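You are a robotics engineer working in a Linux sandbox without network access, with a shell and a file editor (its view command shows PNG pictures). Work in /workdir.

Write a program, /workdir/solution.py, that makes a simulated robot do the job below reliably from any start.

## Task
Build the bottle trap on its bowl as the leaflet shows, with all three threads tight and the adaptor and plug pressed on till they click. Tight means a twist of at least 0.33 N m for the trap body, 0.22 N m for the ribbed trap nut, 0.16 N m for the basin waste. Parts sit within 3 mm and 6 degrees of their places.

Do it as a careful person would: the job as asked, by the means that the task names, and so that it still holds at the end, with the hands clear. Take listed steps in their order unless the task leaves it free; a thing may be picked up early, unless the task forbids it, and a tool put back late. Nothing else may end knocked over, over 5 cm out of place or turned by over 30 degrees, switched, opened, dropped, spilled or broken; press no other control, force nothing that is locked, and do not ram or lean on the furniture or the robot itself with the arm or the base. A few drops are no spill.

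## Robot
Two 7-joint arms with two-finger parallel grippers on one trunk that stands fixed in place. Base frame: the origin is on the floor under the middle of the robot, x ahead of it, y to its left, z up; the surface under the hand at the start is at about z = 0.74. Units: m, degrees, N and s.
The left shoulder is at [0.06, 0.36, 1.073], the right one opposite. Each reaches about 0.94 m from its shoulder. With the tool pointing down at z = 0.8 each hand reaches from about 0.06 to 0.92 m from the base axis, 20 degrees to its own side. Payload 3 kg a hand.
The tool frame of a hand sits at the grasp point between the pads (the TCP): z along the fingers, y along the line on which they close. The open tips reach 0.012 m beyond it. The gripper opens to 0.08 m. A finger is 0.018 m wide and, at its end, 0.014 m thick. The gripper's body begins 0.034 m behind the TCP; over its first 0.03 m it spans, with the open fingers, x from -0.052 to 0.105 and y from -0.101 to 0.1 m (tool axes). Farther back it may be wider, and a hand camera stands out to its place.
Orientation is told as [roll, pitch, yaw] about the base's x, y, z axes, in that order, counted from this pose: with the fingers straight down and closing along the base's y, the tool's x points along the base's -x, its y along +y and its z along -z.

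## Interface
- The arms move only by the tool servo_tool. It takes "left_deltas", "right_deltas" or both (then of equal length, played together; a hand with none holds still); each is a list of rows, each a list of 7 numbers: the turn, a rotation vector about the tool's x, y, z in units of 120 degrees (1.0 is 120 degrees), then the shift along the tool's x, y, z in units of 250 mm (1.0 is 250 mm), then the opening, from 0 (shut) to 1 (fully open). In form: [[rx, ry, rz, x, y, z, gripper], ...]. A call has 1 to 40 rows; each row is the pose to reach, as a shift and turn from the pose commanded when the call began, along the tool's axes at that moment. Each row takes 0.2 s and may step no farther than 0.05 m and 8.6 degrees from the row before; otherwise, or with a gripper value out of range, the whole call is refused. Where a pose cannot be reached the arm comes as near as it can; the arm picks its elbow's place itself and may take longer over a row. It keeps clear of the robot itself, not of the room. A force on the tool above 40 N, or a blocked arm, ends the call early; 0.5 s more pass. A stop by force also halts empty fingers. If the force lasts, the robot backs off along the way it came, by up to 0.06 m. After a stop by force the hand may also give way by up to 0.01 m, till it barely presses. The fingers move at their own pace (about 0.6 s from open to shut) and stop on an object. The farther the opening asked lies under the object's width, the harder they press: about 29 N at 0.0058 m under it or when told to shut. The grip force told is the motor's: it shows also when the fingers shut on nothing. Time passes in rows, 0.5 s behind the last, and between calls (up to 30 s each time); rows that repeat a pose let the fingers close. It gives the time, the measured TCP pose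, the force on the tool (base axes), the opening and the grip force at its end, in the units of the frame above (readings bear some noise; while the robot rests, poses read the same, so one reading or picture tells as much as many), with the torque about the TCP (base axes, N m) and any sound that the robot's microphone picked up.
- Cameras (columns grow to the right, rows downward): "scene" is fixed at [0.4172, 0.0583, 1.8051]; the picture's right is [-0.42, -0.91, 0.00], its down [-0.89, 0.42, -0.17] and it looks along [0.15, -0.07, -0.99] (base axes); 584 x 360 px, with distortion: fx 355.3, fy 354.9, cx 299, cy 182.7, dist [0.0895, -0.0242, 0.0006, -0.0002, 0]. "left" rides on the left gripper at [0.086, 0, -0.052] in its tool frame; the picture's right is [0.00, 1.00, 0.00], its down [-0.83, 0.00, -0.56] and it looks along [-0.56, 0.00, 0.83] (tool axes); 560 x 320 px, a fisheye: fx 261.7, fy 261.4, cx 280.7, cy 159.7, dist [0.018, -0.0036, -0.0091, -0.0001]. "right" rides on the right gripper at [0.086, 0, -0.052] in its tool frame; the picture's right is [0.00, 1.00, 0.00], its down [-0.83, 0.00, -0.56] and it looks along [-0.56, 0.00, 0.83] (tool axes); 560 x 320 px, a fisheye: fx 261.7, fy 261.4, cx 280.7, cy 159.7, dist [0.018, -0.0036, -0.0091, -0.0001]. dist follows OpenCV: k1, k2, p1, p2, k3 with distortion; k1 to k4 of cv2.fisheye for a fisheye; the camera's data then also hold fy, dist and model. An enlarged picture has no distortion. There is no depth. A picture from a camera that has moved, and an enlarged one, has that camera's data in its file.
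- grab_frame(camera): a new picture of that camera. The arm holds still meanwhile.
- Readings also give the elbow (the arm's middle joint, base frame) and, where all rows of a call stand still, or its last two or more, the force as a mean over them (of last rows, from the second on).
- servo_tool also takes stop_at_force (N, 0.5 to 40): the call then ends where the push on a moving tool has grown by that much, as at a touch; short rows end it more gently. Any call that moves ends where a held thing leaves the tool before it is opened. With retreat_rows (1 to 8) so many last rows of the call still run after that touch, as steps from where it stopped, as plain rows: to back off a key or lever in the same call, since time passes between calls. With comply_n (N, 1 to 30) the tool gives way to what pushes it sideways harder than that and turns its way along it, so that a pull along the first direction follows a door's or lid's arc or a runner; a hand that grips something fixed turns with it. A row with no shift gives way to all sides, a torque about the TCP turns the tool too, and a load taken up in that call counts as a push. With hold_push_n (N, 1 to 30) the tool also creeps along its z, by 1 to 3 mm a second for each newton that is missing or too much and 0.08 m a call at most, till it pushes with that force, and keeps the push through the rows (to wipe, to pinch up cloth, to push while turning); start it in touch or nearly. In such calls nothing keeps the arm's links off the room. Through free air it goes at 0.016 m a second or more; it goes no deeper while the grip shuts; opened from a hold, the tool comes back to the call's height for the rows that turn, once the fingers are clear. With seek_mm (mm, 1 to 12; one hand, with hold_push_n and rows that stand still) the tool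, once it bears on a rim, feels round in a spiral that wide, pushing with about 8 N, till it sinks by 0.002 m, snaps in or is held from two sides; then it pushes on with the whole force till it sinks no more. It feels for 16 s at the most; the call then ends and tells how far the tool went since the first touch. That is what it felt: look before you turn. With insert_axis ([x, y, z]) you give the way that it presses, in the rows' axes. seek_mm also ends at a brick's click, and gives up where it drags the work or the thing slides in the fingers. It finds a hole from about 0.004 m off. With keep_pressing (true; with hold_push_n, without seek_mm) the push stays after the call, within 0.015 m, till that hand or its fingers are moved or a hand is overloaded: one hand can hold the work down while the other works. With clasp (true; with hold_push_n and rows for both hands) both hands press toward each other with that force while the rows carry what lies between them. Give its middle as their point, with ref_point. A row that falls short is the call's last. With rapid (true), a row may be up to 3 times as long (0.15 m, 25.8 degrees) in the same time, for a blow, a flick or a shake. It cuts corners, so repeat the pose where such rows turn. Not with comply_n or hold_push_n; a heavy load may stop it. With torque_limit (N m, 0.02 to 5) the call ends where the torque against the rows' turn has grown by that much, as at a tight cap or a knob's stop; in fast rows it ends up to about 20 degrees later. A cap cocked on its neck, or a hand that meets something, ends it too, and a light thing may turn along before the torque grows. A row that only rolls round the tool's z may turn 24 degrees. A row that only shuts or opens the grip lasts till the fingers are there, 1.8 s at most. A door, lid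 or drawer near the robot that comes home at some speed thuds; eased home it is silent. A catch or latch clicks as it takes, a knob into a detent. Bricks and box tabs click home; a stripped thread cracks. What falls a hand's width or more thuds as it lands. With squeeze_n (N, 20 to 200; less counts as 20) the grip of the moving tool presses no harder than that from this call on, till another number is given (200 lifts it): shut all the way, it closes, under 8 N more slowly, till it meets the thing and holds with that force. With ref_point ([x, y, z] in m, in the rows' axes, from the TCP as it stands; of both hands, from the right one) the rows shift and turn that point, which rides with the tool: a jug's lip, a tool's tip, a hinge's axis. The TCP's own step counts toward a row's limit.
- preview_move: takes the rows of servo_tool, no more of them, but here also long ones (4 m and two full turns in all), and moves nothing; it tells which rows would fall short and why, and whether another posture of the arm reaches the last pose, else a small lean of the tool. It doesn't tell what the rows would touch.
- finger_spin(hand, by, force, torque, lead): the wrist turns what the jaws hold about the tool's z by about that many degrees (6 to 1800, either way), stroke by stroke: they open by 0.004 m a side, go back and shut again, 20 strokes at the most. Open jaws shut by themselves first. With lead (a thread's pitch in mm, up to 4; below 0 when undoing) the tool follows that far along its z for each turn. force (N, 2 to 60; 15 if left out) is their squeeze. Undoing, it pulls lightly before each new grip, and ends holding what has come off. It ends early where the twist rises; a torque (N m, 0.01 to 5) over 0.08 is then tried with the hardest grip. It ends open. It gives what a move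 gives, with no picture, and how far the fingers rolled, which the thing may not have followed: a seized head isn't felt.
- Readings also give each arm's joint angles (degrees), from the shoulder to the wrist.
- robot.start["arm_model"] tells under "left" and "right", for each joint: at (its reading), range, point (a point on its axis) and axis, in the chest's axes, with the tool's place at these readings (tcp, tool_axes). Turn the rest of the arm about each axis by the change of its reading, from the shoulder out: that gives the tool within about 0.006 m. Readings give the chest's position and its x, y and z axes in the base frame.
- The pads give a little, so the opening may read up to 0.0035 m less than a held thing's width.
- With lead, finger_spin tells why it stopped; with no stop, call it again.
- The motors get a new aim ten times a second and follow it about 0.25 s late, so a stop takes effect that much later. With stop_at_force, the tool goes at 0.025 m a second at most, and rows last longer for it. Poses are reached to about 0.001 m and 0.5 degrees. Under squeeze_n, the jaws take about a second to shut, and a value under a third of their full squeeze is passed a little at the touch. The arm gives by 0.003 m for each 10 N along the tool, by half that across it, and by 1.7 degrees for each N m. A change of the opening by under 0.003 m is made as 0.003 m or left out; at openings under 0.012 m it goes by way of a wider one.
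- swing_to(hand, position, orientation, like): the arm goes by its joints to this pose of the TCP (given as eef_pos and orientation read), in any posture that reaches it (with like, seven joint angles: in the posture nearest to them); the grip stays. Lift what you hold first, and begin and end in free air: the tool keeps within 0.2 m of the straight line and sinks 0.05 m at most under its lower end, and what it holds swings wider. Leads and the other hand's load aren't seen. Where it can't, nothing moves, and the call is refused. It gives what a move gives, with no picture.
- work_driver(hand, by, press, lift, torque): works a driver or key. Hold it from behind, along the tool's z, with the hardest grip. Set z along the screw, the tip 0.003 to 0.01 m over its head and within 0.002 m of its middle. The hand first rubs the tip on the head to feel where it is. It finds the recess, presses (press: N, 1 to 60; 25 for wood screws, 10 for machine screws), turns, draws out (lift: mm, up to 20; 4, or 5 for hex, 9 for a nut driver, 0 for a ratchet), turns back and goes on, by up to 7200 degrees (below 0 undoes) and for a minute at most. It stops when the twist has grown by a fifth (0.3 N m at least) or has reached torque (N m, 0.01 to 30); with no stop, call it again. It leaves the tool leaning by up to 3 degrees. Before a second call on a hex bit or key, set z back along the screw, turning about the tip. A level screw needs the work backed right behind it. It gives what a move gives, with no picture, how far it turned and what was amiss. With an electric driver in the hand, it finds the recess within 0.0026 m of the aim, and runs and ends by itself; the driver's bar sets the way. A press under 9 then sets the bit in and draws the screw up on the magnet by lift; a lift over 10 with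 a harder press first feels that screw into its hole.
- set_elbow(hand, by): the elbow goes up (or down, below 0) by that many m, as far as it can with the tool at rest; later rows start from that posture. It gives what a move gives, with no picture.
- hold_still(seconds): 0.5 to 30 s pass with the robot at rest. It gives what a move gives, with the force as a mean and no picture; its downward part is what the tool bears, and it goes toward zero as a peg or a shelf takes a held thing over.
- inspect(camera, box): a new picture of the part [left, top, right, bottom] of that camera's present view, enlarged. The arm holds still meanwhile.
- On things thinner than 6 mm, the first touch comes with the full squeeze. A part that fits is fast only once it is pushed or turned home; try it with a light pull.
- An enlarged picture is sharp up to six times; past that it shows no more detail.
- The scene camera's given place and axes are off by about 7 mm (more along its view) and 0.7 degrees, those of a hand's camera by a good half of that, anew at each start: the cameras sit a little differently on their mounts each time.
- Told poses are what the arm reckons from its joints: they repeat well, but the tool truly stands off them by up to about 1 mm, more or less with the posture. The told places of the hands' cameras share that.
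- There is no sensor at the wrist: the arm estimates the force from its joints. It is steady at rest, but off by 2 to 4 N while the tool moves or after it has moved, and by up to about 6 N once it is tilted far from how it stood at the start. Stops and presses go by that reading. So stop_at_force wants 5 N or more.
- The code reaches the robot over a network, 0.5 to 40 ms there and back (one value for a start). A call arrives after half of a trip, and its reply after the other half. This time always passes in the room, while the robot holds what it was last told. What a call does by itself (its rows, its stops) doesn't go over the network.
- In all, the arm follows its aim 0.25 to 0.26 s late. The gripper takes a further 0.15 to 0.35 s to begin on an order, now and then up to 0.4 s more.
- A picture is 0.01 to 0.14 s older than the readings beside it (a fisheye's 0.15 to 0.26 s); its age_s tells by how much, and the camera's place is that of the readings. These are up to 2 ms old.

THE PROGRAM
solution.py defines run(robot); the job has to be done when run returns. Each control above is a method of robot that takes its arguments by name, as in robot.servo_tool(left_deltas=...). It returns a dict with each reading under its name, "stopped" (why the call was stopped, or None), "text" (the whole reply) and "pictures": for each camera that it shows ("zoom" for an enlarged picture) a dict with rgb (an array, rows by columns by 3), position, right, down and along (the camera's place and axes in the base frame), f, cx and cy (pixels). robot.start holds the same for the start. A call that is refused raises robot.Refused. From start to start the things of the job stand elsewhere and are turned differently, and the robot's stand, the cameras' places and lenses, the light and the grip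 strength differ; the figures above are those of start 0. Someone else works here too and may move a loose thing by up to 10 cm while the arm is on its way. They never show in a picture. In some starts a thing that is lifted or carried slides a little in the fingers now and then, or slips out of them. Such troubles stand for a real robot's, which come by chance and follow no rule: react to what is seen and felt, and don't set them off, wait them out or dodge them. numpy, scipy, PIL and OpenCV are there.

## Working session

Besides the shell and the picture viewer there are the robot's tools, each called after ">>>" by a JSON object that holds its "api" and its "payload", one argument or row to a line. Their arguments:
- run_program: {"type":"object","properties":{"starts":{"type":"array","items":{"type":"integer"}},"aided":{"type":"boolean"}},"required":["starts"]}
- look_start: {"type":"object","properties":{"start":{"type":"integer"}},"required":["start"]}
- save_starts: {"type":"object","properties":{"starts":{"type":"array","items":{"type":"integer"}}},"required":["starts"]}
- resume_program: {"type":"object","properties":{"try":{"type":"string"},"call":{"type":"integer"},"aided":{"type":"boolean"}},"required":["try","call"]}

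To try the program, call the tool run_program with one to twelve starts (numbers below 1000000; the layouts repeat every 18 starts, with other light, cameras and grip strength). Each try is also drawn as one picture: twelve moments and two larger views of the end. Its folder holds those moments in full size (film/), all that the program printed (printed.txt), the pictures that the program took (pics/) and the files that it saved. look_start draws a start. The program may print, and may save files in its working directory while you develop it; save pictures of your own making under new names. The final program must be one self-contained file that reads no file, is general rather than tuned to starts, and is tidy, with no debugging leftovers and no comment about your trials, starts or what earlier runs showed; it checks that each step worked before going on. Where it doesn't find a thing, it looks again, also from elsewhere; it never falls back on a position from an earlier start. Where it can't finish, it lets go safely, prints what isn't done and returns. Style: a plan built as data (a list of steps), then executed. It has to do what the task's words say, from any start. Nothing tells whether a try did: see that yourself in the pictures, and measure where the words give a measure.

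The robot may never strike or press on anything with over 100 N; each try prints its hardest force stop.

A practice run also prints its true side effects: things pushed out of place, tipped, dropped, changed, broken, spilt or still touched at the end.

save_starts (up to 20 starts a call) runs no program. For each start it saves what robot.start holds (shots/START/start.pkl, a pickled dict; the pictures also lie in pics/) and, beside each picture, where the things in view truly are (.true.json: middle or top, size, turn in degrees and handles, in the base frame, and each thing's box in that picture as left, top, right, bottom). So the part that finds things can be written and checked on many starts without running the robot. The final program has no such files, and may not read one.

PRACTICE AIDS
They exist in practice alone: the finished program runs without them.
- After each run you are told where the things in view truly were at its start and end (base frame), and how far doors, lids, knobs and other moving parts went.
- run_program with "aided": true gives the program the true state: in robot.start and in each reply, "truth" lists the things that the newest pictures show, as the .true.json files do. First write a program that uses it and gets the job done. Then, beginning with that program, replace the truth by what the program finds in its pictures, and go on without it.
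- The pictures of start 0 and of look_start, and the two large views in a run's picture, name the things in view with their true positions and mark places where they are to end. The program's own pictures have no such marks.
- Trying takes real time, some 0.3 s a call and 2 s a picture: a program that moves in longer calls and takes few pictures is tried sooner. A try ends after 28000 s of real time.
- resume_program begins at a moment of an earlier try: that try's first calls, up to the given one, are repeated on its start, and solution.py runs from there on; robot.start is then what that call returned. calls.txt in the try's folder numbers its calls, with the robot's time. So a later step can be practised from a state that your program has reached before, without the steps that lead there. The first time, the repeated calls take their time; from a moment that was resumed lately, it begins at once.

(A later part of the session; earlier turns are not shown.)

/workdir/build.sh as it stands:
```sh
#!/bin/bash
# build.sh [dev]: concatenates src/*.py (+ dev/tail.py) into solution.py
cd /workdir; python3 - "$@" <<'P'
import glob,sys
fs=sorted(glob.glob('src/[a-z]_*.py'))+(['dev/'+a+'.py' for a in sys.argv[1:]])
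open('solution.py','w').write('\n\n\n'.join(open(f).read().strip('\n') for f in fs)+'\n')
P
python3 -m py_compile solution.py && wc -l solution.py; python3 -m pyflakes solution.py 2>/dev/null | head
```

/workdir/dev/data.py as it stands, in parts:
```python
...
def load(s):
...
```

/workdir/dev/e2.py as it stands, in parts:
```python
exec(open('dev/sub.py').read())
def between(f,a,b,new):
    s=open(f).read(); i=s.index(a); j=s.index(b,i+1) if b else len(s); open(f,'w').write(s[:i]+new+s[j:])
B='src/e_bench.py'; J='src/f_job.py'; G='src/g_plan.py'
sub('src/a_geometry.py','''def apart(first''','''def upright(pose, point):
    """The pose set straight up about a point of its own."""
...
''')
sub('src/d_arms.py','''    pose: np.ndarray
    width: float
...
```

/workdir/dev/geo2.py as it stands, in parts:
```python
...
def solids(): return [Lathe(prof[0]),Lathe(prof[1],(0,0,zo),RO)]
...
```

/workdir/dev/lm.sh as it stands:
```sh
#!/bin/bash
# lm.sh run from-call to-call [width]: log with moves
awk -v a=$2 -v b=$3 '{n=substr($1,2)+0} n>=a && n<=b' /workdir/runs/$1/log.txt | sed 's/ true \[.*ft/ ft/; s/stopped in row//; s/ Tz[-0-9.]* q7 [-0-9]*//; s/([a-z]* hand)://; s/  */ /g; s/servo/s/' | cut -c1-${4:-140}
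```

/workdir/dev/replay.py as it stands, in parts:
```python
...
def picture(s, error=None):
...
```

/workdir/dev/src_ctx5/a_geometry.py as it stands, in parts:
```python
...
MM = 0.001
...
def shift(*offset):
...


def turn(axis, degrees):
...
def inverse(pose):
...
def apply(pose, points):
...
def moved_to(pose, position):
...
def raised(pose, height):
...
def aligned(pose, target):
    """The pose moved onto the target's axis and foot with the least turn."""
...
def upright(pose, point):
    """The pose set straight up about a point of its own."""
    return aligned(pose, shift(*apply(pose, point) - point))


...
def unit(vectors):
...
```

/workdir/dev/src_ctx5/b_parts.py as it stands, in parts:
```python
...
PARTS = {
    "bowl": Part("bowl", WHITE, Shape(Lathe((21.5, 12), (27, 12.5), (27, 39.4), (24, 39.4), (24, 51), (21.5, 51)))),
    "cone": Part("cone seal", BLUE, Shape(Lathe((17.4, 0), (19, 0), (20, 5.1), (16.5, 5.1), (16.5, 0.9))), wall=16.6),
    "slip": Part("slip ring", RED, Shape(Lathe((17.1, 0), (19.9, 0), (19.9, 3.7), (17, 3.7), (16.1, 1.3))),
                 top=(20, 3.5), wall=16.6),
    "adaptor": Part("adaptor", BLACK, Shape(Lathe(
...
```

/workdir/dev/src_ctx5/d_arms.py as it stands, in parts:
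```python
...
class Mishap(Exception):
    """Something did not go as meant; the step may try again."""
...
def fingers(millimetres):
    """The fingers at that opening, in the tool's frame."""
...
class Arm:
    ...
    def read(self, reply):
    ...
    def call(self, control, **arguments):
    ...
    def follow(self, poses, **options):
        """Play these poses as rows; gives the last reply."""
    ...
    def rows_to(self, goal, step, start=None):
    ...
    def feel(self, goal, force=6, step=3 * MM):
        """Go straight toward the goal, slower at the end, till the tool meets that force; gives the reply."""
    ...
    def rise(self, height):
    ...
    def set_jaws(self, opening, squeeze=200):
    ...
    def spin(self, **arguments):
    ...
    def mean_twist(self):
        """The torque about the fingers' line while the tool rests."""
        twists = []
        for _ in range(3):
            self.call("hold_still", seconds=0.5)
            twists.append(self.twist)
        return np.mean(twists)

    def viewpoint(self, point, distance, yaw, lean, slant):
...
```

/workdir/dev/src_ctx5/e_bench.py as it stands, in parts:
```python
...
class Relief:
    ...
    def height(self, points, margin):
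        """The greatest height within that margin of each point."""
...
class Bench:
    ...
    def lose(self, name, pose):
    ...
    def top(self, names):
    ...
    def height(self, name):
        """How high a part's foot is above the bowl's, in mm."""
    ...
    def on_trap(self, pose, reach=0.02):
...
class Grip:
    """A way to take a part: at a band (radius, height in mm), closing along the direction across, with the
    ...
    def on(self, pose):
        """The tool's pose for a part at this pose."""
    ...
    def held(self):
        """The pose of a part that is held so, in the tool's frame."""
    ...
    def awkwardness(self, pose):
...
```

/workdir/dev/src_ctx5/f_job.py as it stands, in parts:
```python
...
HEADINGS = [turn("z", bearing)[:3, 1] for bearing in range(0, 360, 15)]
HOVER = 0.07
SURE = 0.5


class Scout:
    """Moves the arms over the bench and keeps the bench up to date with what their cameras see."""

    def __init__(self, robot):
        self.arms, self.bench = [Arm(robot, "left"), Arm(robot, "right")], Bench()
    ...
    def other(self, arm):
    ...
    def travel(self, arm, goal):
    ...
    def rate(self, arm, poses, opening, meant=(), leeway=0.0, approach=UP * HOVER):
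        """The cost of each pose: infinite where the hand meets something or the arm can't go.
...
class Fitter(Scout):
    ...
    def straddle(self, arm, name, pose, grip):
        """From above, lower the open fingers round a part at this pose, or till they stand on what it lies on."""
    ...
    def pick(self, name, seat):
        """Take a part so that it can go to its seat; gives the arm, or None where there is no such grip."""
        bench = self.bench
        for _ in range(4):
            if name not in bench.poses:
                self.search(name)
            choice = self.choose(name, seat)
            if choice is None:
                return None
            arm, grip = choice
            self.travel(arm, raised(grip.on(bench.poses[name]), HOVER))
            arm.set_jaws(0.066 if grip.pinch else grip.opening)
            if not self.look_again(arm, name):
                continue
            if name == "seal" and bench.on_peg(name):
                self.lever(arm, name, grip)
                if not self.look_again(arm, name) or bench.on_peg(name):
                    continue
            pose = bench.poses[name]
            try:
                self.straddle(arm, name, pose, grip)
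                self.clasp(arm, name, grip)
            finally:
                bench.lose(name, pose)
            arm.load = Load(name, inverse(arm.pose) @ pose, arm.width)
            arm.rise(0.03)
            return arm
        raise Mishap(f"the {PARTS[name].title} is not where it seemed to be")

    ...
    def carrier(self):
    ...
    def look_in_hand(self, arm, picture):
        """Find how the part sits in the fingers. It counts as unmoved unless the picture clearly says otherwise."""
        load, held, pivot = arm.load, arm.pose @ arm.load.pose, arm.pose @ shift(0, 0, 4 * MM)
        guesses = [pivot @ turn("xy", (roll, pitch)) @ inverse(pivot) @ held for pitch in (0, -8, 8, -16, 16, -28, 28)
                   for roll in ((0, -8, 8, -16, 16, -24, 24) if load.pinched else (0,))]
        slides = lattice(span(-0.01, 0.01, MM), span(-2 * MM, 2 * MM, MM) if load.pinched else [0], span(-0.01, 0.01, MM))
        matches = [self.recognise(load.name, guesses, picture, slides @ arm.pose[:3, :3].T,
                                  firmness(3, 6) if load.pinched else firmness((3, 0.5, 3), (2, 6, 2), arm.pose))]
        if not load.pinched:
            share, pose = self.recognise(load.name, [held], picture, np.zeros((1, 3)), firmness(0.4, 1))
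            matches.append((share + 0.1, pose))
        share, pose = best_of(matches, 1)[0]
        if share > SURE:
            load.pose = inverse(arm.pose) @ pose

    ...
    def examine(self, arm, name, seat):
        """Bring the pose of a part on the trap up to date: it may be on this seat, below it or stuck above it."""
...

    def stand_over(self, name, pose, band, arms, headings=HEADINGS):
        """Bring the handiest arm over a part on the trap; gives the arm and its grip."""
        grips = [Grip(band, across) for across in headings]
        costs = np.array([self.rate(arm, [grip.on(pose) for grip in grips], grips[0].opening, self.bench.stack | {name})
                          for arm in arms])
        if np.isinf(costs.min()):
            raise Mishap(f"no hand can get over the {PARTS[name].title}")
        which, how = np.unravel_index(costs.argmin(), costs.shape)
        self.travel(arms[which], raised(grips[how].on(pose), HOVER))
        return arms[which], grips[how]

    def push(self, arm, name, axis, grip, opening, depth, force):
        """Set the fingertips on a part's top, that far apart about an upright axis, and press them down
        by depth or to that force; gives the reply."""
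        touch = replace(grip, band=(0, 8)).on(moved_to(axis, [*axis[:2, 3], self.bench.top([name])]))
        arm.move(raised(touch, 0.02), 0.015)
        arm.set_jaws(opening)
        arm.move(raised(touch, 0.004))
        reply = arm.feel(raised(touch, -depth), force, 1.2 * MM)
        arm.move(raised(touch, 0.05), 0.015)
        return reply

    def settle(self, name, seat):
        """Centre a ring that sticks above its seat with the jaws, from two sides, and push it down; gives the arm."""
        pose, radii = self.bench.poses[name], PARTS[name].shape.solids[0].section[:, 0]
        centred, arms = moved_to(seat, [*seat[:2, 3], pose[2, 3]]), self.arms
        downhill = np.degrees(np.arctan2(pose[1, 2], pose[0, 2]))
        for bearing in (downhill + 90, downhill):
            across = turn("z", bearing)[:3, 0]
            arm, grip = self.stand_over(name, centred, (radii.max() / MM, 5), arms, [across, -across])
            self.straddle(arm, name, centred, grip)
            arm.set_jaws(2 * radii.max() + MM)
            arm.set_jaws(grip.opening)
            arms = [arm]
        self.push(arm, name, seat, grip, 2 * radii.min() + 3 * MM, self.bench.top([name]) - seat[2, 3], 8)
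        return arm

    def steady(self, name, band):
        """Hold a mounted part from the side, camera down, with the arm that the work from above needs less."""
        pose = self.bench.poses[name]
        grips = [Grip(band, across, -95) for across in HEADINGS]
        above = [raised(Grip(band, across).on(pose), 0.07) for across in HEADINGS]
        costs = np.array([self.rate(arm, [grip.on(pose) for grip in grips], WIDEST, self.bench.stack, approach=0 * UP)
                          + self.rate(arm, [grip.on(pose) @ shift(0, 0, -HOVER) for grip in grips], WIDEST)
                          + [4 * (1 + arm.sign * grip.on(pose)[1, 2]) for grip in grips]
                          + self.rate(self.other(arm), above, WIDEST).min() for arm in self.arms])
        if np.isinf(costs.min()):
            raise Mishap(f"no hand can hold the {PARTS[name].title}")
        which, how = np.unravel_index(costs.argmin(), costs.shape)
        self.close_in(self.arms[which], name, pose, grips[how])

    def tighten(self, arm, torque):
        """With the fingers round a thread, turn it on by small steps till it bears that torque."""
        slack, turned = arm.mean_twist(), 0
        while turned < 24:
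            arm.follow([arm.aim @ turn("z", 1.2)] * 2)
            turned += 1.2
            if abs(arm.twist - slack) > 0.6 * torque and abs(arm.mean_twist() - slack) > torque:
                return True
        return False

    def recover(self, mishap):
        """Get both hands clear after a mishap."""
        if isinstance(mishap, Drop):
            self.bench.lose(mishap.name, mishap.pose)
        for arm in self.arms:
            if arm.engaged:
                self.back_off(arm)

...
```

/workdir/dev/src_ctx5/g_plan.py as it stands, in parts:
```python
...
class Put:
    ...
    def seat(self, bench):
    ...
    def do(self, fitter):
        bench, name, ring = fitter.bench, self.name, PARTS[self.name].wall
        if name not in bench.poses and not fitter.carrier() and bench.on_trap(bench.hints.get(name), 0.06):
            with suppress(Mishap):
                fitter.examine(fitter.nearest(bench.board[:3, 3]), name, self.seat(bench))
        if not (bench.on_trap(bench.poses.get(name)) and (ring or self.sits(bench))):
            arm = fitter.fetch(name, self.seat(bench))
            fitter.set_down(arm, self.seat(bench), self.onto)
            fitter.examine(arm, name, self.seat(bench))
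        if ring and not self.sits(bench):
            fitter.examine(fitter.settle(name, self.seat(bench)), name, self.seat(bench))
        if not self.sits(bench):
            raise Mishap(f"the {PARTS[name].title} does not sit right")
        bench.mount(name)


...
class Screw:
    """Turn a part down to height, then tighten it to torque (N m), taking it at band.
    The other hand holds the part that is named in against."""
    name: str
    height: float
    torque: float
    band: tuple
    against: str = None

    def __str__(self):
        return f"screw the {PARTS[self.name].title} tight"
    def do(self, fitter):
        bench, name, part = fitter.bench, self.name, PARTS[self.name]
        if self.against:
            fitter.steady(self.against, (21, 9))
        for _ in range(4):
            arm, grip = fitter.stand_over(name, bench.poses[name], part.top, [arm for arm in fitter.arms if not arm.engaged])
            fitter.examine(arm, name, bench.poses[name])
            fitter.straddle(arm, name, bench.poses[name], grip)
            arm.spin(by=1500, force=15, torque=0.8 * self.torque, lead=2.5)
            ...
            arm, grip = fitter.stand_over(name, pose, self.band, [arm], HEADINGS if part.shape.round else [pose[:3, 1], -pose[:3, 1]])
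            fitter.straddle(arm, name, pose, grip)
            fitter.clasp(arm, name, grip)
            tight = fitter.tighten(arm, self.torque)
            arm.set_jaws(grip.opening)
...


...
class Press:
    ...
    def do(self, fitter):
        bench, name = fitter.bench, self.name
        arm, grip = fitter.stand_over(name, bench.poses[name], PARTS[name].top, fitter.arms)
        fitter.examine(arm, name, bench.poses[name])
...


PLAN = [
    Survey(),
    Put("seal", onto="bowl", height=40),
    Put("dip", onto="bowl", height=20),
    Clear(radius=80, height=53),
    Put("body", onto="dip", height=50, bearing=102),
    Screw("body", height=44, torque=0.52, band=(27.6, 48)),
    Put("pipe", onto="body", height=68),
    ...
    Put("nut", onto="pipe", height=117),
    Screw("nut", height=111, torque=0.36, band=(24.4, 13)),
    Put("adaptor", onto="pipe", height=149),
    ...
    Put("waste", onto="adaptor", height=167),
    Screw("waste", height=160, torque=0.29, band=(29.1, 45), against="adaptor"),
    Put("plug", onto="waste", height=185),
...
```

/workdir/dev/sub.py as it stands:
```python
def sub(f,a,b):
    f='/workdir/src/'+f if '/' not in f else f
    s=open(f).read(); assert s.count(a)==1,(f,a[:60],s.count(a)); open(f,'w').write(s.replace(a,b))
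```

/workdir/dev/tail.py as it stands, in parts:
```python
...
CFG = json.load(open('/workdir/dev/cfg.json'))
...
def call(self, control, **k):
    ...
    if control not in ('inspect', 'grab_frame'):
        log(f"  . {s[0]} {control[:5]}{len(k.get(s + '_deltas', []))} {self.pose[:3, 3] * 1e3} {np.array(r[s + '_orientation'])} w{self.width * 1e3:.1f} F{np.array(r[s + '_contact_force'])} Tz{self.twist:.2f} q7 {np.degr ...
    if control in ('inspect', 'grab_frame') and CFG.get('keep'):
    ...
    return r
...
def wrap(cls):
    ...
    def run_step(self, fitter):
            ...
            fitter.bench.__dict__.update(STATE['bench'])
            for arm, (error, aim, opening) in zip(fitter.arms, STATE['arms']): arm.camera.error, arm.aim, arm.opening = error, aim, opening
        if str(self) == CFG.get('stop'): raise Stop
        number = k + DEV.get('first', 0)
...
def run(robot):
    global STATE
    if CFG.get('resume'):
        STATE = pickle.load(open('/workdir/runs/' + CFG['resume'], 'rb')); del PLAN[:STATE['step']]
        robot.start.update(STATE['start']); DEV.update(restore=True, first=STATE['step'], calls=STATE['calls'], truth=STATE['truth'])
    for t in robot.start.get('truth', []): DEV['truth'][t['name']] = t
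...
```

View /workdir/view/a.png

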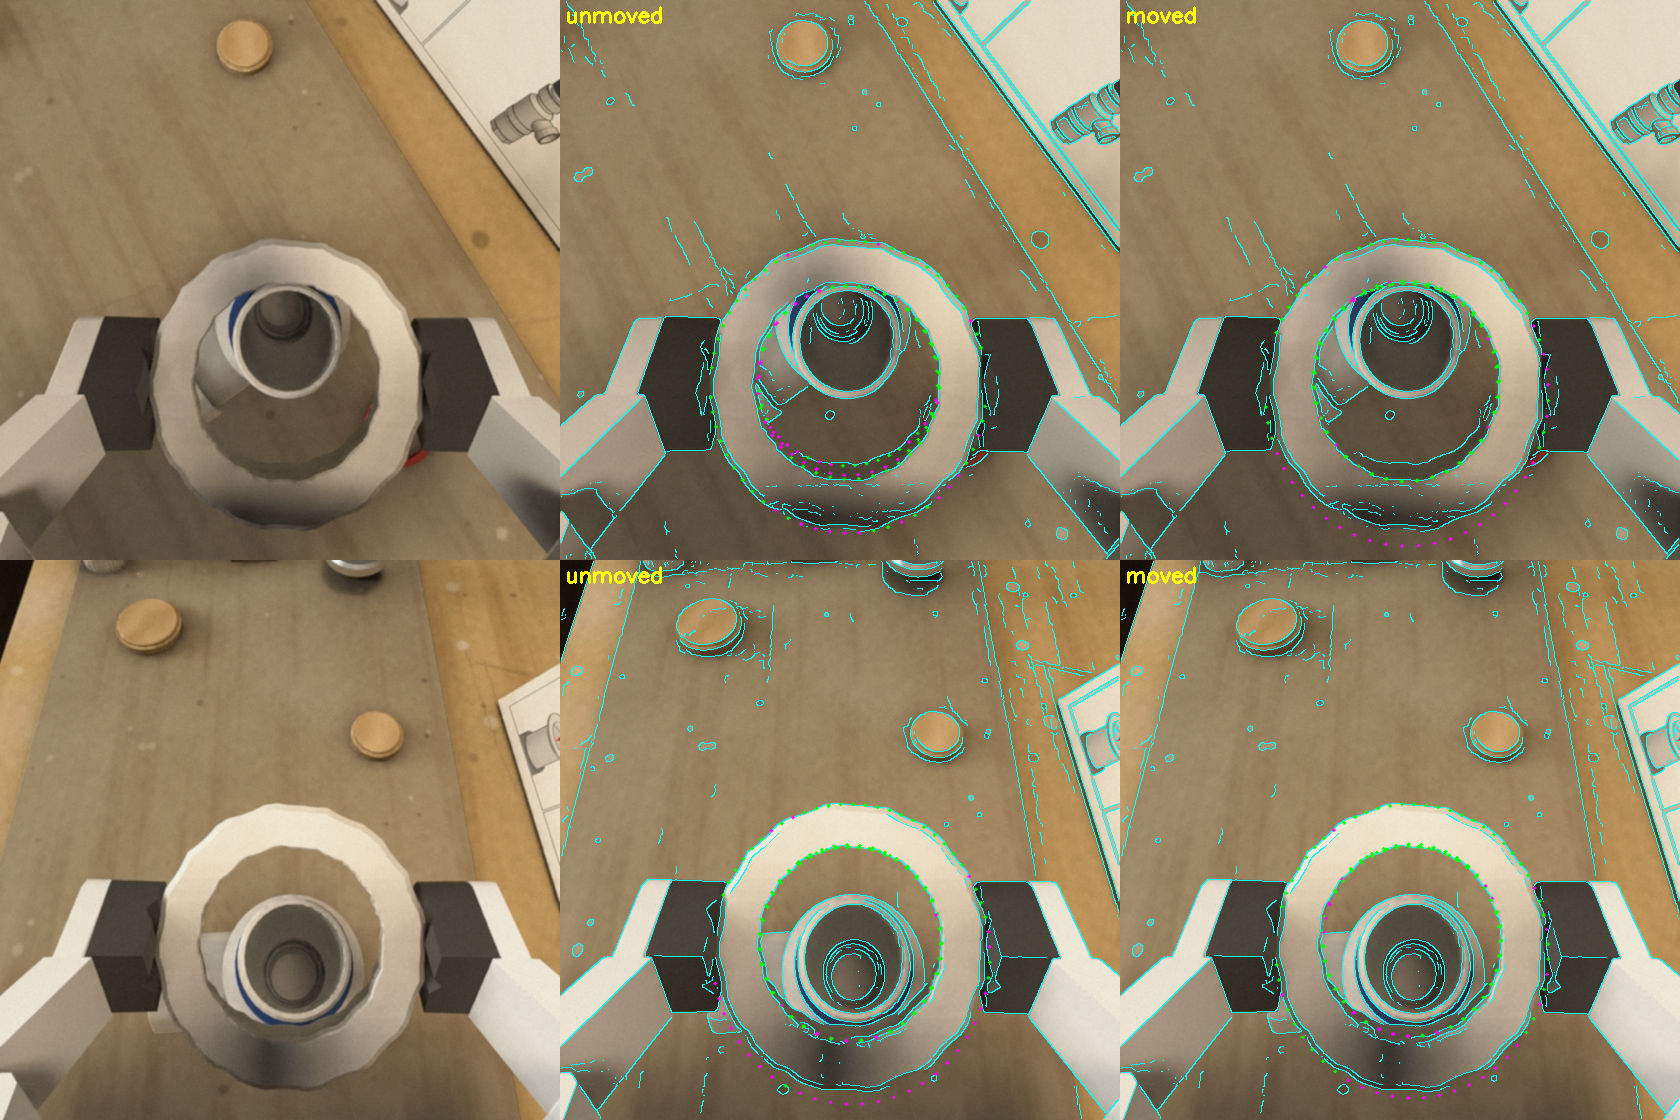

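```bash
cd /workdir && python3 - <<'E'
exec(open('dev/sub.py').read())
sub('f_job.py','''        """Find how the part sits in the fingers. It counts as unmoved unless the picture clearly says otherwise."""
''','''        """Find how the part sits in the fingers. It counts as unmoved unless the picture clearly says otherwise,
        which a view along its axis hardly can."""
''')
sub('f_job.py','''            matches.append((share + 0.1, pose))
''','''            matches.append((share + 0.1 + 0.2 * (unit((held - picture.pose)[:3, 3]) @ held[:3, 2]) ** 8, pose))
''')
s=open('src/f_job.py').read()
a=s.index('    def settle(self'); b=s.index('    def steady(self')
s=s[:a]+'''    def settle(self, name, seat):
        """Take a ring that hangs askew on the trap, level it about its low side and ease it down; gives the arm."""
        bench, pose, part = self.bench, self.bench.poses[name], PARTS[name]
        radii, mouth = part.shape.solids[0].section[:, 0], bench.top(bench.stack)
        righted = upright(pose, -radii.min() * unit(pose[2, :3] * [1, 1, 0]))
        righted[2, 3] = min(mouth + MM, bench.top([name]) - part.shape.height)
        righting = righted @ inverse(pose)
        grips = [Grip((radii.max() / MM, 3.5), across, lean) for across in HEADINGS for lean in (0, 15, -15, 30, -30)]
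        arm, grip = self.stand_over(name, pose, self.arms, grips, righting)
        try:
            self.straddle(arm, name, pose, grip)
        finally:
            bench.lose(name, pose)
        arm.set_jaws(2 * radii.mean() + MM)
        arm.follow(arm.rows_to(righting @ arm.aim, 2.5 * MM))
        arm.feel(raised(arm.aim, max(seat[2, 3] - righted[2, 3], -0.012)), 5)
        arm.set_jaws(grip.opening)
        arm.rise(0.05)
        return arm

'''+s[b:]
a=s.index('    def stand_over(self'); b=s.index('    def push(self')
s=s[:a]+'''    def stand_over(self, name, pose, arms, grips, motion=np.eye(4)):
        """Bring the handiest arm over a part on the trap that is to make this motion; gives the arm and its grip."""
        costs = np.array([sum(self.rate(arm, [move @ grip.on(pose) for grip in grips], grips[0].opening, self.bench.stack | {name})
                              for move in (np.eye(4), motion)) / 2
                          + [grip.awkwardness(pose) + 10 * abs(grip.across @ pose[:3, 2]) for grip in grips] for arm in arms])
        if np.isinf(costs.min()):
            raise Mishap(f"no hand can get over the {PARTS[name].title}")
        which, how = np.unravel_index(costs.argmin(), costs.shape)
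        self.travel(arms[which], raised(grips[how].on(pose), HOVER))
        return arms[which], grips[how]

'''+s[b:]
a=s.index('    def tighten(self'); b=s.index('    def recover(self')
s=s[:a]+'''    def tighten(self, arm, torque):
        """With the fingers round a thread, turn it on by small steps; tells whether it came to bear that torque."""
        slack = arm.mean_twist()
        for _ in range(20):
            arm.follow([arm.aim @ turn("z", 1.2)] * 2)
            if slack - arm.twist > torque and slack - arm.mean_twist() > torque:
                return True
        return False

'''+s[b:]
s=s.replace('''HOVER = 0.07
SURE = 0.5

''','''HOVER = 0.07
SURE = 0.5


def all_round(band, lean=0):
    return [Grip(band, across, lean) for across in HEADINGS]

''')
s=s.replace('''grips = [Grip((radii.max() / MM, 3.5), across, lean) for across in HEADINGS for lean in (0, 15, -15, 30, -30)]''','''grips = [grip for lean in (0, 15, -15, 30, -30) for grip in all_round((radii.max() / MM, 3.5), lean)]''')
s=s.replace('''        grips = [Grip(band, across, -95) for across in HEADINGS]
        above = [raised(Grip(band, across).on(pose), 0.07) for across in HEADINGS]
''','''        grips, above = all_round(band, -95), [raised(grip.on(pose), 0.07) for grip in all_round(band)]
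''')
open('src/f_job.py','w').write(s)
sub('d_arms.py','''        """The torque about the fingers' line while the tool rests."""
        twists = []
        for _ in range(3):
            self.call("hold_still", seconds=0.5)
            twists.append(self.twist)
        return np.mean(twists)
''','''        """The torque about the fingers' line, from the last reading and a new one."""
        last = self.twist
        self.call("hold_still", seconds=0.5)
        return (last + self.twist) / 2
''')
sub('g_plan.py','''        if name not in bench.poses and not fitter.carrier() and bench.on_trap(bench.hints.get(name), 0.06):
''','''        if not fitter.carrier() and bench.on_trap(bench.poses.get(name, bench.hints.get(name)), 0.02 if name in bench.poses else 0.06):
''')
s=open('src/g_plan.py').read()
a=s.index('        for _ in range(4):\n            arm, grip = fitter.stand_over'); b=s.index('            fitter.straddle(arm, name, pose, grip)\n            fitter.clasp')
s=s[:a]+'''        for margin in (0.15, 0.15, 0.13, 0.11, 0.09):
            arm, grip = fitter.stand_over(name, bench.poses[name], [arm for arm in fitter.arms if not arm.engaged], all_round(part.top))
            fitter.examine(arm, name, bench.poses[name])
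            fitter.straddle(arm, name, bench.poses[name], grip)
            snug = "twist" in arm.spin(by=1500, force=15, torque=1.25 * self.torque + 0.02, lead=2.5)["text"]
            arm.rise(0.05)
            fitter.examine(arm, name, bench.poses[name])
            if not snug or bench.height(name) > self.height + 2.5:
                continue
            pose = bench.poses[name]
            grips = all_round(self.band) if part.shape.round else [Grip(self.band, side * pose[:3, 1]) for side in (1, -1)]
            arm, grip = fitter.stand_over(name, pose, [arm], grips)
'''+s[b:]
s=s.replace('fitter.tighten(arm, self.torque)','fitter.tighten(arm, self.torque + margin)')
s=s.replace('torque=0.52','torque=0.33').replace('torque=0.36','torque=0.22').replace('torque=0.29','torque=0.16')
s=s.replace('''then tighten it to torque (N m), taking it at band.
    The other hand''','''then take it at band and tighten it to torque (N m) and a margin for the reading.
    The other hand''')
s=s.replace('fitter.stand_over(name, bench.poses[name], PARTS[name].top, fitter.arms)','fitter.stand_over(name, bench.poses[name], fitter.arms, all_round(PARTS[name].top))')
open('src/g_plan.py','w').write(s)
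# dev tail: resume keyed by clock
sub('dev/tail.py','''    if CFG.get('resume'):
        STATE = pickle.load(open('/workdir/runs/' + CFG['resume'], 'rb')); del PLAN[:STATE['step']]
''','''    if robot.start['clock'] > 5:
        CFG.update(CFG['resume'][min(CFG['resume'], key=lambda k: abs(float(k) - robot.start['clock']))])
        STATE = pickle.load(open('/workdir/runs/' + CFG['state'], 'rb')); del PLAN[:STATE['step']]
''')
sub('dev/tail.py','''arm.camera.error, arm.aim, arm.opening = error, aim, opening
''','''arm.camera.error = error
            exec(CFG.get('patch', ''), globals(), dict(fitter=fitter, bench=fitter.bench, step=self))
''')
sub('dev/tail.py','''w{self.width * 1e3:.1f} F''','''w{self.width * 1e3:.1f} g{r[s + '_gripper_force']:.0f} F''')
E
grep -n "twist" src/g_plan.py; grep -h "finge0" runs/030*/log.txt | sed 's/.*q7//' | cut -c1-200; cat runs/030_start19/calls.txt | sed -n '186,193p' | cut -c1-200; cat runs/030_start25/calls.txt | sed -n '82,88p' | cut -c1-200; grep -h "Tz" runs/030_start26/log.txt | grep -B3 -A1 hold_0 | sed 's/.*\] w/w/; s/F\[.*\] Tz/Tz/' | awk '{printf "%s %s | ", $1,$2}'
```

```text
93:            snug = "twist" in arm.spin(by=1500, force=15, torque=1.25 * self.torque + 0.02, lead=2.5)["text"]
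 -110 fingers rolled: 932.0 | strokes: 7 | stopped: the twist at the wrist rose to the torque asked for
 -103 fingers rolled: 958.0 | strokes: 7 | stopped: the twist at the wrist rose to the torque asked for
 23 fingers rolled: 892.0 | strokes: 7 | stopped: the twist at the wrist rose to the torque asked for
 93 fingers rolled: 930.0 | strokes: 6
 -34 fingers rolled: 110.0 | strokes: 3 | stopped: the twist at the wrist rose to the torque asked for
 112 fingers rolled: 810.0 | strokes: 6
 -43 fingers rolled: 83.0 | strokes: 3 | stopped: the twist at the wrist rose to the torque asked for
 -8 fingers rolled: 891.0 | strokes: 8 | stopped: the twist at the wrist rose to the torque asked for
 104 fingers rolled: 960.0 | strokes: 6
 -60 fingers rolled: 85.0 | strokes: 3 | stopped: the twist at the wrist rose to the torque asked for
186 463.0 s servo_tool
187 464.3 s servo_tool
188 465.6 s servo_tool
189 468.1 s servo_tool
190 468.1 s inspect
191 471.1 s servo_tool
192 472.0 s servo_tool
193 472.9 s servo_tool
82 208.0 s servo_tool
83 209.3 s servo_tool
84 210.6 s servo_tool
85 212.6 s servo_tool
86 212.7 s inspect
87 215.1 s servo_tool
88 216.8 s servo_tool
w71.3 Tz0.01 | w71.3 Tz-0.12 | w53.6 Tz-0.13 | w53.6 Tz-0.13 | w53.6 Tz-0.13 | w53.6 Tz-0.13 | w53.6 Tz-0.11 | --  | w71.4 Tz-0.04 | w71.4 Tz-0.11 | w53.6 Tz-0.13 | w53.6 Tz-0.13 | w53.6 Tz-0.13 | w53.6 Tz-0.11 | w53.6 Tz-0.18 | w53.6 Tz-0.22 | w53.6 Tz-0.61 | w53.6 Tz-0.55 | w53.6 Tz-0.50 | w53.6 Tz-0.47 | w53.6 Tz-0.78 | w53.6 Tz-0.69 | w53.6 Tz-0.63 | w53.6 Tz-0.58 | w53.6 Tz-0.88 | w53.6 Tz-0.79 | w53.6 Tz-0.77 | w53.6 Tz-0.68 | w71.5 Tz-0.04 | --  | w65.0 Tz-0.02 | w65.0 Tz-0.05 | w48.2 Tz-0.02 | w48.2 Tz-0.03 | w48.2 Tz-0.02 | w48.2 Tz-0.02 | w48.2 Tz-0.05 | --  | w48.2 Tz-0.11 | w48.2 Tz-0.20 | w48.2 Tz-0.48 | w48.2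 Tz-0.35 | w48.2 Tz-0.30 | w48.2 Tz-0.28 | w48.2 Tz-0.56 | w48.2 Tz-0.42 | w48.2 Tz-0.34 | w48.2 Tz-0.32 | w48.2 Tz-0.49 | w48.2 Tz-0.39 | w48.2 Tz-0.33 | w48.2 Tz-0.31 | w48.2 Tz-0.66 | w48.2 Tz-0.52 | w48.2 Tz-0.42 | w48.2 Tz-0.38 | w65.2 Tz0.03 | --  | w74.8 Tz-0.01 | w74.8 Tz-0.08 | w56.6 Tz-0.10 | w56.6 Tz-0.09 | w56.6 Tz-0.08 | w56.6 Tz-0.09 | w56.6 Tz-0.04 | --  | w72.8 Tz-0.07 | w72.8 Tz-0.12 | w57.3 Tz-0.13 | w57.3 Tz-0.13 | w57.3 Tz-0.12 | w57.3 Tz-0.14 | w57.3 Tz-0.31 | w57.3 Tz-0.27 | w57.3 Tz-0.37 | w57.3 Tz-0.27 | w57.3 Tz-0.35 | w57.3 Tz-0.35 | w57.3 Tz-0.35 | w57.3 Tz-0.33 | w57.3 Tz-0.47 | w57.3 Tz-0.46 | w57.3 Tz-0.44 | w57.3 Tz-0.45 | w74.2 Tz-0.19 | 
```

```bash
cd /workdir && cat > dev/cfg.json <<'E'
{"mishaps":4,"keep":1,"resume":{
"468":{"state":"030_start19/state8.pkl","patch":"bench.lose(step.name, step.seat(bench))","stop":"put the trap nut onto the inlet pipe"},
"212":{"state":"030_start25/state1.pkl","patch":"bench.lose(step.name, step.seat(bench))","stop":"put the dip tube onto the bowl"}}}
E
./build.sh tail
```

```text
1750 solution.py
```

>>> {"api": "resume_program", "payload": {
  "try": "030_start19",
  "call": 189,
  "aided": true
}}

```text
start 19: the program ran to its end; ended at 511 s after 14 calls; force stops 0; side effects: none; picture: runs/031_start19/film.png
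truly, at the start (base frame, m): bowl seal middle [0.523, 0.2, 0.763], turned -90.0 degrees; dip tube middle [0.492, -0.069, 0.776], turned -79.0 degrees; inlet pipe middle [0.572, 0.093, 0.796], turned -134.0 degrees; cone seal middle [0.523, -0.2, 0.763], turned -90.0 degrees; slip ring middle [0.693, 0.1, 0.763], turned -90.0 degrees; trap body middle [0.704, -0.328, 0.778], turned 29.0 degrees; ribbed trap nut middle [0.6, -0.152, 0.762], turned -174.0 degrees; waste adaptor middle [0.453, -0.276, 0.77], turned 93.0 degrees; basin waste middle [0.653, 0.178, 0.776], turned 174.0 degrees; click plug middle [0.563, 0.393, 0.757], turned -34.0 degrees; trap bowl middle [0.633, -0.05, 0.778], turned -90.0 degrees; bottle trap board middle [0.598, -0.05, 0.759], turned -90.0 degrees; bottle trap leaflet middle [0.881, -0.017, 0.873], turned -91.0 degrees; white and blue tile middle [0.445, 0.23, 0.557], turned 1.0 degrees
truly, at the end (base frame, m): bowl seal middle [0.633, -0.05, 0.794], turned -71.0 degrees; dip tube middle [0.633, -0.05, 0.796], turned -86.0 degrees; inlet pipe middle [0.634, -0.05, 0.864], turned -133.0 degrees; cone seal middle [0.634, -0.05, 0.874], turned -88.0 degrees; slip ring middle [0.634, -0.05, 0.878], turned -96.0 degrees; trap body middle [0.633, -0.064, 0.834], turned -90.0 degrees; ribbed trap nut middle [0.6, -0.152, 0.762], turned -174.0 degrees; waste adaptor middle [0.453, -0.276, 0.77], turned 93.0 degrees; basin waste middle [0.653, 0.178, 0.776], turned 174.0 degrees; click plug middle [0.563, 0.393, 0.757], turned -34.0 degrees; trap bowl middle [0.633, -0.05, 0.778], turned -90.0 degrees; bottle trap board middle [0.598, -0.05, 0.759], turned -90.0 degrees; bottle trap leaflet middle [0.881, -0.017, 0.873], turned -91.0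 degrees; mosaic border board middle [0.557, -0.05, 0.55], turned -90.0 degrees
stopped early
```

>>> {"api": "resume_program", "payload": {
  "try": "030_start25",
  "call": 85,
  "aided": true
}}

```text
start 25: the program ran to its end; ended at 378 s after 59 calls; force stops 0; side effects: bt bowl tipped; picture: runs/032_start25/film.png
truly, at the start (base frame, m): bowl seal middle [0.623, 0.25, 0.763], turned -90.0 degrees; dip tube middle [0.817, -0.084, 0.776], turned -39.0 degrees; inlet pipe middle [0.696, 0.076, 0.796], turned -14.0 degrees; cone seal middle [0.623, -0.15, 0.763], turned -90.0 degrees; slip ring middle [0.793, 0.15, 0.763], turned -90.0 degrees; trap body middle [0.762, -0.33, 0.778], turned -99.0 degrees; ribbed trap nut middle [0.544, 0.046, 0.76], turned 178.0 degrees; waste adaptor middle [0.689, -0.287, 0.77], turned -180.0 degrees; basin waste middle [0.696, 0.287, 0.776], turned 175.0 degrees; click plug middle [0.618, 0.382, 0.769], turned -54.0 degrees; bottle trap board middle [0.698, 0.0, 0.759], turned -90.0 degrees; trap bowl middle [0.733, 0.0, 0.778], turned -90.0 degrees
truly, at the end (base frame, m): bowl seal middle [0.648, 0.046, 0.754], turned -100.0 degrees; dip tube middle [0.817, -0.084, 0.776], turned -38.0 degrees; inlet pipe middle [0.696, 0.076, 0.796], turned -14.0 degrees; cone seal middle [0.623, -0.15, 0.763], turned -90.0 degrees; slip ring middle [0.793, 0.15, 0.763], turned -90.0 degrees; trap body middle [0.762, -0.33, 0.778], turned -99.0 degrees; ribbed trap nut middle [0.544, 0.046, 0.76], turned 178.0 degrees; waste adaptor middle [0.689, -0.287, 0.77], turned -180.0 degrees; basin waste middle [0.696, 0.287, 0.776], turned 175.0 degrees; click plug middle [0.618, 0.382, 0.769], turned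 -54.0 degrees; trap bowl middle [0.684, 0.026, 0.782], turned 150.0 degrees; bottle trap board middle [0.698, 0.0, 0.759], turned -90.0 degrees; mosaic border board middle [0.657, 0.0, 0.55], turned -90.0 degrees; bottle trap leaflet middle [0.992, 0.06, 0.873], turned -89.0 degrees
truly, parts that move: bench leaf turns from 0 (shut) to 90 (open) degrees: -0 at the start, -0 to -0 on the way, -0 at the end
While trying to put the bowl seal onto the bowl: the bowl seal does not sit right.
While trying to put the bowl seal onto the bowl: no hand can get over the bowl seal.
While trying to put the bowl seal onto the bowl: the bowl seal is not on the trap.
MISHAP put the bowl seal onto the bowl the fingers met something on their way to the bowl seal
stopped early
```

```bash
cd /workdir; for r in $(ls runs | tail -2); do echo $r; dev/lm.sh $r 0 999 190; done
```

```text
031_start19
[175 0s] === 8 put the slip ring onto the inlet pipe (try 0) real 780s cpu 1s
[176 474s] . l s26 [ 360.3 561.1 1147.6] [-0.1 0.2 29.8] w54.8 g0 F[-0.5 -0.5 -0.8] 
[177 479s] . r s24 [626.4 -44.8 980.5] [ -0.3 -0.1 -31.7] w47.6 g0 F[2.5 0. 0.6] 
[178 479s] ov001_slip share 0.82 moved [ 0.5 -1.8 25. ] err [ 1.1 -0.2 -0.3] tilt 19/19 ft [0.894, 0.915]
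[179 487s] . r s24 [ 359.7 -560.5 1150.3] [ 0.2 0.2 -30. ] w47.6 g0 F[ 0.3 1.5 -1.9] 
[180 493s] . l s27 [635.7 -51.3 979.8] [-1.1 -4.4 30. ] w54.8 g0 F[-0.3 1.1 -1.7] 
[181 494s] . l s2 [632.6 -51.4 954.8] [-0.5 -4. 29.5] w54.8 g0 F[-0.3 0.2 -1.7] 
[182 498s] . l s19 [633.2 -51.8 910. ] [-0.5 -3.9 29.5] w54.8 g0 F[-1.4 0.4 0.6] 
[183 500s] . l s2 [633.1 -51.7 910. ] [-0.5 -3.9 29.5] w39.1 g18 F[-1.4 0.5 0.6] 
[184 503s] . l s12 [605.2 -56.3 915.9] [ 0.3 15.3 29.9] w39.1 g18 F[ 0.6 -0.3 -1.3] 
[185 505s] . l s8 [605.6 -56.6 903.9] [ 0.2 15.2 29.9] w39.1 g17 F[ 0.8 -0.2 0.3] 
[186 506s] . l s2 [605.6 -56.6 903.9] [ 0.2 15.2 29.9] w56.3 g0 F[ 0.6 -0.2 0.5] 
[187 508s] . l s5 [605.4 -56.4 953.6] [ 0.2 15.2 29.9] w56.3 g0 F[-0.4 -0.6 -2.4] 
[188 511s] . l s11 [625. -53. 981.5] [ 0.1 0.2 24.4] w56.3 g0 F[-0.3 0.9 -0.8] 
[189 511s] ov002_slip share 0.83 moved [ 0.2 -0.7 -0.4] err [0.3 0.2 0.4] tilt 1/0 ft [0.877, 0.88]
[189 511s] done: err [0.3 0.2 0.4] tilt 0/0 ft [0.877, 0.88]
[189 511s] END real 862s cpu 5s
032_start25
[62 0s] === 1 put the bowl seal onto the bowl (try 0) real 246s cpu 1s
[63 215s] . l s7 [728. 8.5 886.5] [ -0.2 -0.1 -58.2] w12.2 g0 F[-1.1 0.9 1.6] 
[64 215s] ov001_seal share 0.91 moved [ 0.1 -0.3 5. ] err [-0.4 0.4 -0.7] tilt 10/10 ft [0.791, 0.808]
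[65 222s] . l s27 [ 360.2 560.8 1150.5] [ 0. 0.1 30. ] w12.2 g0 F[-0.9 1.8 0.9] 
[66 228s] . r s28 [732.2 0.2 873.6] [ 1.1 4.6 -59.7] w79.9 g0 F[-0.9 -0.7 0.9] 
[67 229s] . r s2 [732.2 0.2 873.6] [ 1.1 4.6 -59.8] w71.9 g0 F[-0.9 -0.7 0.9] 
[68 230s] . r s2 [731.9 0.5 848.6] [ 1.1 4.6 -59.7] w71.9 g0 F[-0.8 0. -0.1] 
[69 234s] . r s19 [732.8 0.1 804.5] [ 1.1 4.6 -59.7] w71.9 g0 F[ 0.5 -0.2 -0.2] 
[70 235s] . r s2 [732.8 0.1 804.6] [ 1.1 4.6 -59.7] w54.8 g5 F[ 0.5 -0.3 -0.2] 
[71 240s] . r s19 [696.1 28.3 809. ] [ -0.2 15.1 -59.7] w55.1 g10 F[0.3 0.3 0.6] 
[72 242s] . r s8 [697.2 28.3 806.6] [ -0.2 15.1 -59.7] w55.1 g8 F[-0.5 0. 0.9] 6 TOUCH
[73 243s] . r s2 [697.1 28.3 806.6] [ -0.2 15.1 -59.7] w71.9 g0 F[-0.6 0.1 1. ] 
[74 244s] . r s5 [696.7 28.1 856.7] [ -0.2 15.1 -59.7] w71.9 g0 F[ 0.4 -0.7 0.5] 
[75 246s] . r s9 [725.6 5. 886.3] [ -0.1 0.3 -31.7] w71.9 g0 F[-0.4 -1.2 0.9] 
[76 246s] ov002_seal share 0.67 moved [-4. 0.8 5.1] err [ 5.5 -5.5 -6.7] tilt 15/41 ft [0.78, 0.83]
[76 246s] MISHAP the bowl seal does not sit right
[76 246s] === 1 put the bowl seal onto the bowl (try 1) real 310s cpu 2s
[77 253s] . r s28 [ 360.2 -561. 1149.5] [ 0. 0.1 -30. ] w71.9 g0 F[-0.7 1.3 0.6] 
[78 259s] . l s28 [723.9 -4.5 886.2] [-0.1 0.1 31.6] w12.2 g0 F[-0.4 0.5 1.1] 
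[79 259s] ov003_seal share 0.37 moved [-3.2 5. -0.6] err [ 6.5 -2.1 -12.5] tilt 28/41 ft [0.78, 0.83]
[80 262s] . l s7 [724.1 -3.3 886.8] [ 0.2 0.1 22.1] w12.2 g0 F[-0.2 0.9 0.7] 
[81 262s] ov004_seal share 0.38 moved [-3.3 3.5 4.8] err [ 6. -3.5 -7.2] tilt 30/41 ft [0.78, 0.83]
[82 267s] . l s23 [731.1 9.3 886.7] [ -0.1 0.2 -77.8] w12.2 g0 F[-0.9 1.1 1.3] 
[83 267s] ov005_seal share 0.70 moved [-4.3 0.4 4.1] err [ 5.6 -5.6 -7.8] tilt 27/41 ft [0.78, 0.83]
[83 267s] MISHAP no hand can get over the bowl seal
[83 267s] === 1 put the bowl seal onto the bowl (try 2) real 336s cpu 4s
[84 271s] . l s10 [728.1 7.7 886.5] [ 0. 0.3 -57.9] w12.2 g0 F[0.4 0.6 2.2] 
[85 271s] ov006_seal share 0.69 moved [-5.5 0.9 4.2] err [ 3.8 -5.2 -7.7] tilt 26/41 ft [0.78, 0.83]
[86 277s] . l s27 [ 358.5 557.8 1152.4] [ 0.1 0.3 30.2] w12.2 g0 F[0.6 1.5 0.5] 
[87 284s] . r s28 [726.4 3.1 873.8] [ 2.4 4.5 -58.6] w71.9 g0 F[ 0.5 -0.9 1.1] 
[88 284s] . r s2 [726. 1.7 848.5] [ 2.4 4.6 -58.6] w71.9 g0 F[-0.9 -1.4 0.1] 
[89 289s] . r s19 [726. 1.7 803.9] [ 2.4 4.6 -58.6] w71.9 g0 F[-0.3 0.2 0.2] 
[90 291s] . r s2 [726. 1.6 803.5] [ 2.4 4.6 -58.6] w55.8 g9 F[-0.5 -0.1 -0.2] 
[91 294s] . r s16 [693.3 17. 816.6] [ 1.3 29.9 -58.5] w55.1 g6 F[2. 4.7 7.4] 
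[92 295s] . r s8 [693.3 18.1 816.5] [ 1.5 30. -58.3] w54.5 g4 F[-0.4 1.3 0.6] 3 TOUCH
[93 297s] . r s2 [693.5 17. 816.1] [ 1.4 30. -58.3] w72.3 g0 F[-1.1 0.7 -0.3] 
[94 298s] . r s5 [692.6 17.3 865.9] [ 1.5 30. -58.3] w72.3 g0 F[-0.7 0.1 0.6] 
[95 303s] . r s21 [723.4 0.2 886.2] [ 0.1 0.2 -1.9] w72.3 g0 F[-1.3 -0.5 -0.1] 
[96 303s] ov007_seal share 0.13 moved [-3.2 -1.8 0.2] err [ 81.4 -47.9 39.4] tilt 27/180 ft [0.752, 0.756]
[97 309s] . r s25 [735.6 -8.5 887. ] [ 0.4 -0.2 108.1] w72.3 g0 F[-1.3 -0.1 -1.1] 
[98 309s] ov008_seal share 0.08 moved [ 1.8 -4.5 0.1] err [ 86.5 -50.6 39.3] tilt 25/180 ft [0.752, 0.756]
[99 316s] . r s29 [727.3 7.4 886.5] [ -0.5 0.1 -51.8] w72.3 g0 F[-0.7 -0.3 2. ] 
[100 316s] ov009_seal share 0.00 moved [0. 0. 0.] err [ 84.7 -45.5 39.3] tilt 0/180 ft [0.752, 0.756]
[100 316s] MISHAP the bowl seal is not on the trap
[100 316s] === 1 put the bowl seal onto the bowl (try 3) real 409s cpu 7s
[101 322s] . r s28 [ 360.5 -559.9 1152. ] [ -0.1 0.2 -29.9] w72.3 g0 F[-1.4 -1.2 0.3] 
[102 328s] . l s27 [724.9 5.3 885. ] [ 0.2 0.1 -28.2] w12.2 g0 F[0.2 2.9 0.3] 
[103 328s] ov010_seal share 0.00 moved [0. 0. 0.] err [ 84.7 -45.5 39.3] tilt 0/180 ft [0.752, 0.756]
[104 332s] . l s16 [727.3 -6.8 886.6] [-0.2 0.3 51.8] w12.2 g0 F[-0.3 1.6 1.4] 
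[105 332s] ov011_seal share 0.10 moved [-0.4 -4.1 -0.2] err [ 84.7 -49.9 38.9] tilt 26/180 ft [0.752, 0.756]
[106 339s] . l s27 [731. 9.6 886.7] [ -0.2 -0.1 -78. ] w12.2 g0 F[-0.5 1.3 0.1] 
[107 339s] ov012_seal share 0.00 moved [0. 0. 0.] err [ 84.7 -45.5 39.3] tilt 0/180 ft [0.752, 0.756]
[108 342s] . l s10 [705.2 55.9 996.8] [ -0.1 -0.1 -68.3] w12.2 g0 F[-0.7 1.4 0.4] 
[110 346s] . l s16 [669.6 -10.6 996.8] [ 0. 0.1 11.8] w12.2 g0 F[-0.3 2.2 0.3] 
[111 346s] hunt seal x1 0.70 0s err [-0.8 0.5 -2.4] tilt 1/180 ft [0.752, 0.756] [np.float64(0.0)]
[111 346s] choose seal ('right', 0, -24.5, [0.71, -0.71, 0.0])
[112 353s] . l s26 [ 359. 560. 1148.7] [-0.3 0. 30.1] w12.2 g0 F[-1.4 2. 1.2] 
[113 361s] . r s40 [ 520.6 -191.9 962.2] [ 1.1 3.1 120.6] w72.3 g0 F[-1.2 -1.2 0.6] 
[114 368s] . r s29 [631.8 63.1 830.5] [ 0.1 0. -135.1] w72.3 g0 F[-0.5 -0.6 1.1] 
[115 369s] . r s2 [631.8 63.1 830.5] [ 0.1 0. -135.1] w66.3 g0 F[-0.8 -0.6 1. ] 
[116 369s] ov013_seal share 0.82 moved [ 2. -1.5 1.8] err [ 1.2 -1. 1.1] tilt 1/180 ft [0.752, 0.756]
[117 371s] . r s2 [631.8 63.1 830.5] [ 0.1 0. -135.1] w13.9 g0 F[-0.8 -0.6 1. ] 
[118 372s] . r s2 [631.5 61.9 806.4] [ 0.1 0. -135.1] w13.9 g0 F[-0.7 -1.2 1.9] 
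[119 375s] . r s19 [632.4 62.9 774.8] [ 0.6 0.3 -135.3] w13.9 g0 F[-1.6 -0.3 1.7] 14 TOUCH
[120 376s] . r s9 [631.7 63. 775.6] [ 0.3 0.1 -135.2] w13.9 g0 F[-1.9 0.5 1.1] 3 TOUCH
[121 378s] . r s5 [631.6 62.3 825.5] [ -0.1 -0.2 -135.2] w13.9 g0 F[-1.1 -1. 0.6] 
[121 378s] MISHAP the fingers met something on their way to the bowl seal
[121 378s] END real 489s cpu 10s
```

```bash
cd /workdir && python3 - <<'E'
exec(open('dev/sub.py').read())
sub('a_geometry.py','''    return aligned(pose, shift(*apply(pose, point) - point))
''','''    straight = aligned(pose, np.eye(4))
    return moved_to(straight, apply(pose, point) - apply(straight, point))
''')
E
./build.sh tail
```

```text
1751 solution.py
```

>>> {"api": "resume_program", "payload": {
  "try": "030_start19",
  "call": 189,
  "aided": true
}}

```text
start 19: the program ran to its end; ended at 508 s after 14 calls; force stops 0; side effects: none; picture: runs/033_start19/film.png
truly, at the start (base frame, m): bowl seal middle [0.523, 0.2, 0.763], turned -90.0 degrees; dip tube middle [0.492, -0.069, 0.776], turned -79.0 degrees; inlet pipe middle [0.572, 0.093, 0.796], turned -134.0 degrees; cone seal middle [0.523, -0.2, 0.763], turned -90.0 degrees; slip ring middle [0.693, 0.1, 0.763], turned -90.0 degrees; trap body middle [0.704, -0.328, 0.778], turned 29.0 degrees; ribbed trap nut middle [0.6, -0.152, 0.762], turned -174.0 degrees; waste adaptor middle [0.453, -0.276, 0.77], turned 93.0 degrees; basin waste middle [0.653, 0.178, 0.776], turned 174.0 degrees; click plug middle [0.563, 0.393, 0.757], turned -34.0 degrees; trap bowl middle [0.633, -0.05, 0.778], turned -90.0 degrees; bottle trap board middle [0.598, -0.05, 0.759], turned -90.0 degrees; bottle trap leaflet middle [0.881, -0.017, 0.873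], turned -91.0 degrees; white and blue tile middle [0.445, 0.23, 0.557], turned 1.0 degrees
truly, at the end (base frame, m): bowl seal middle [0.633, -0.05, 0.794], turned -72.0 degrees; inlet pipe middle [0.632, -0.05, 0.864], turned -134.0 degrees; cone seal middle [0.633, -0.05, 0.874], turned -89.0 degrees; slip ring middle [0.633, -0.05, 0.878], turned -91.0 degrees; trap body middle [0.633, -0.064, 0.834], turned -92.0 degrees; ribbed trap nut middle [0.6, -0.152, 0.762], turned -174.0 degrees; waste adaptor middle [0.453, -0.276, 0.77], turned 93.0 degrees; basin waste middle [0.653, 0.178, 0.776], turned 174.0 degrees; click plug middle [0.563, 0.393, 0.757], turned -34.0 degrees; trap bowl middle [0.633, -0.05, 0.778], turned -92.0 degrees; bottle trap board middle [0.598, -0.05, 0.759], turned -90.0 degrees; bottle trap leaflet middle [0.881, -0.017, 0.873], turned -91.0 degrees; mosaic border board middle [0.557, -0.05, 0.55], turned -90.0 degrees
stopped early
```

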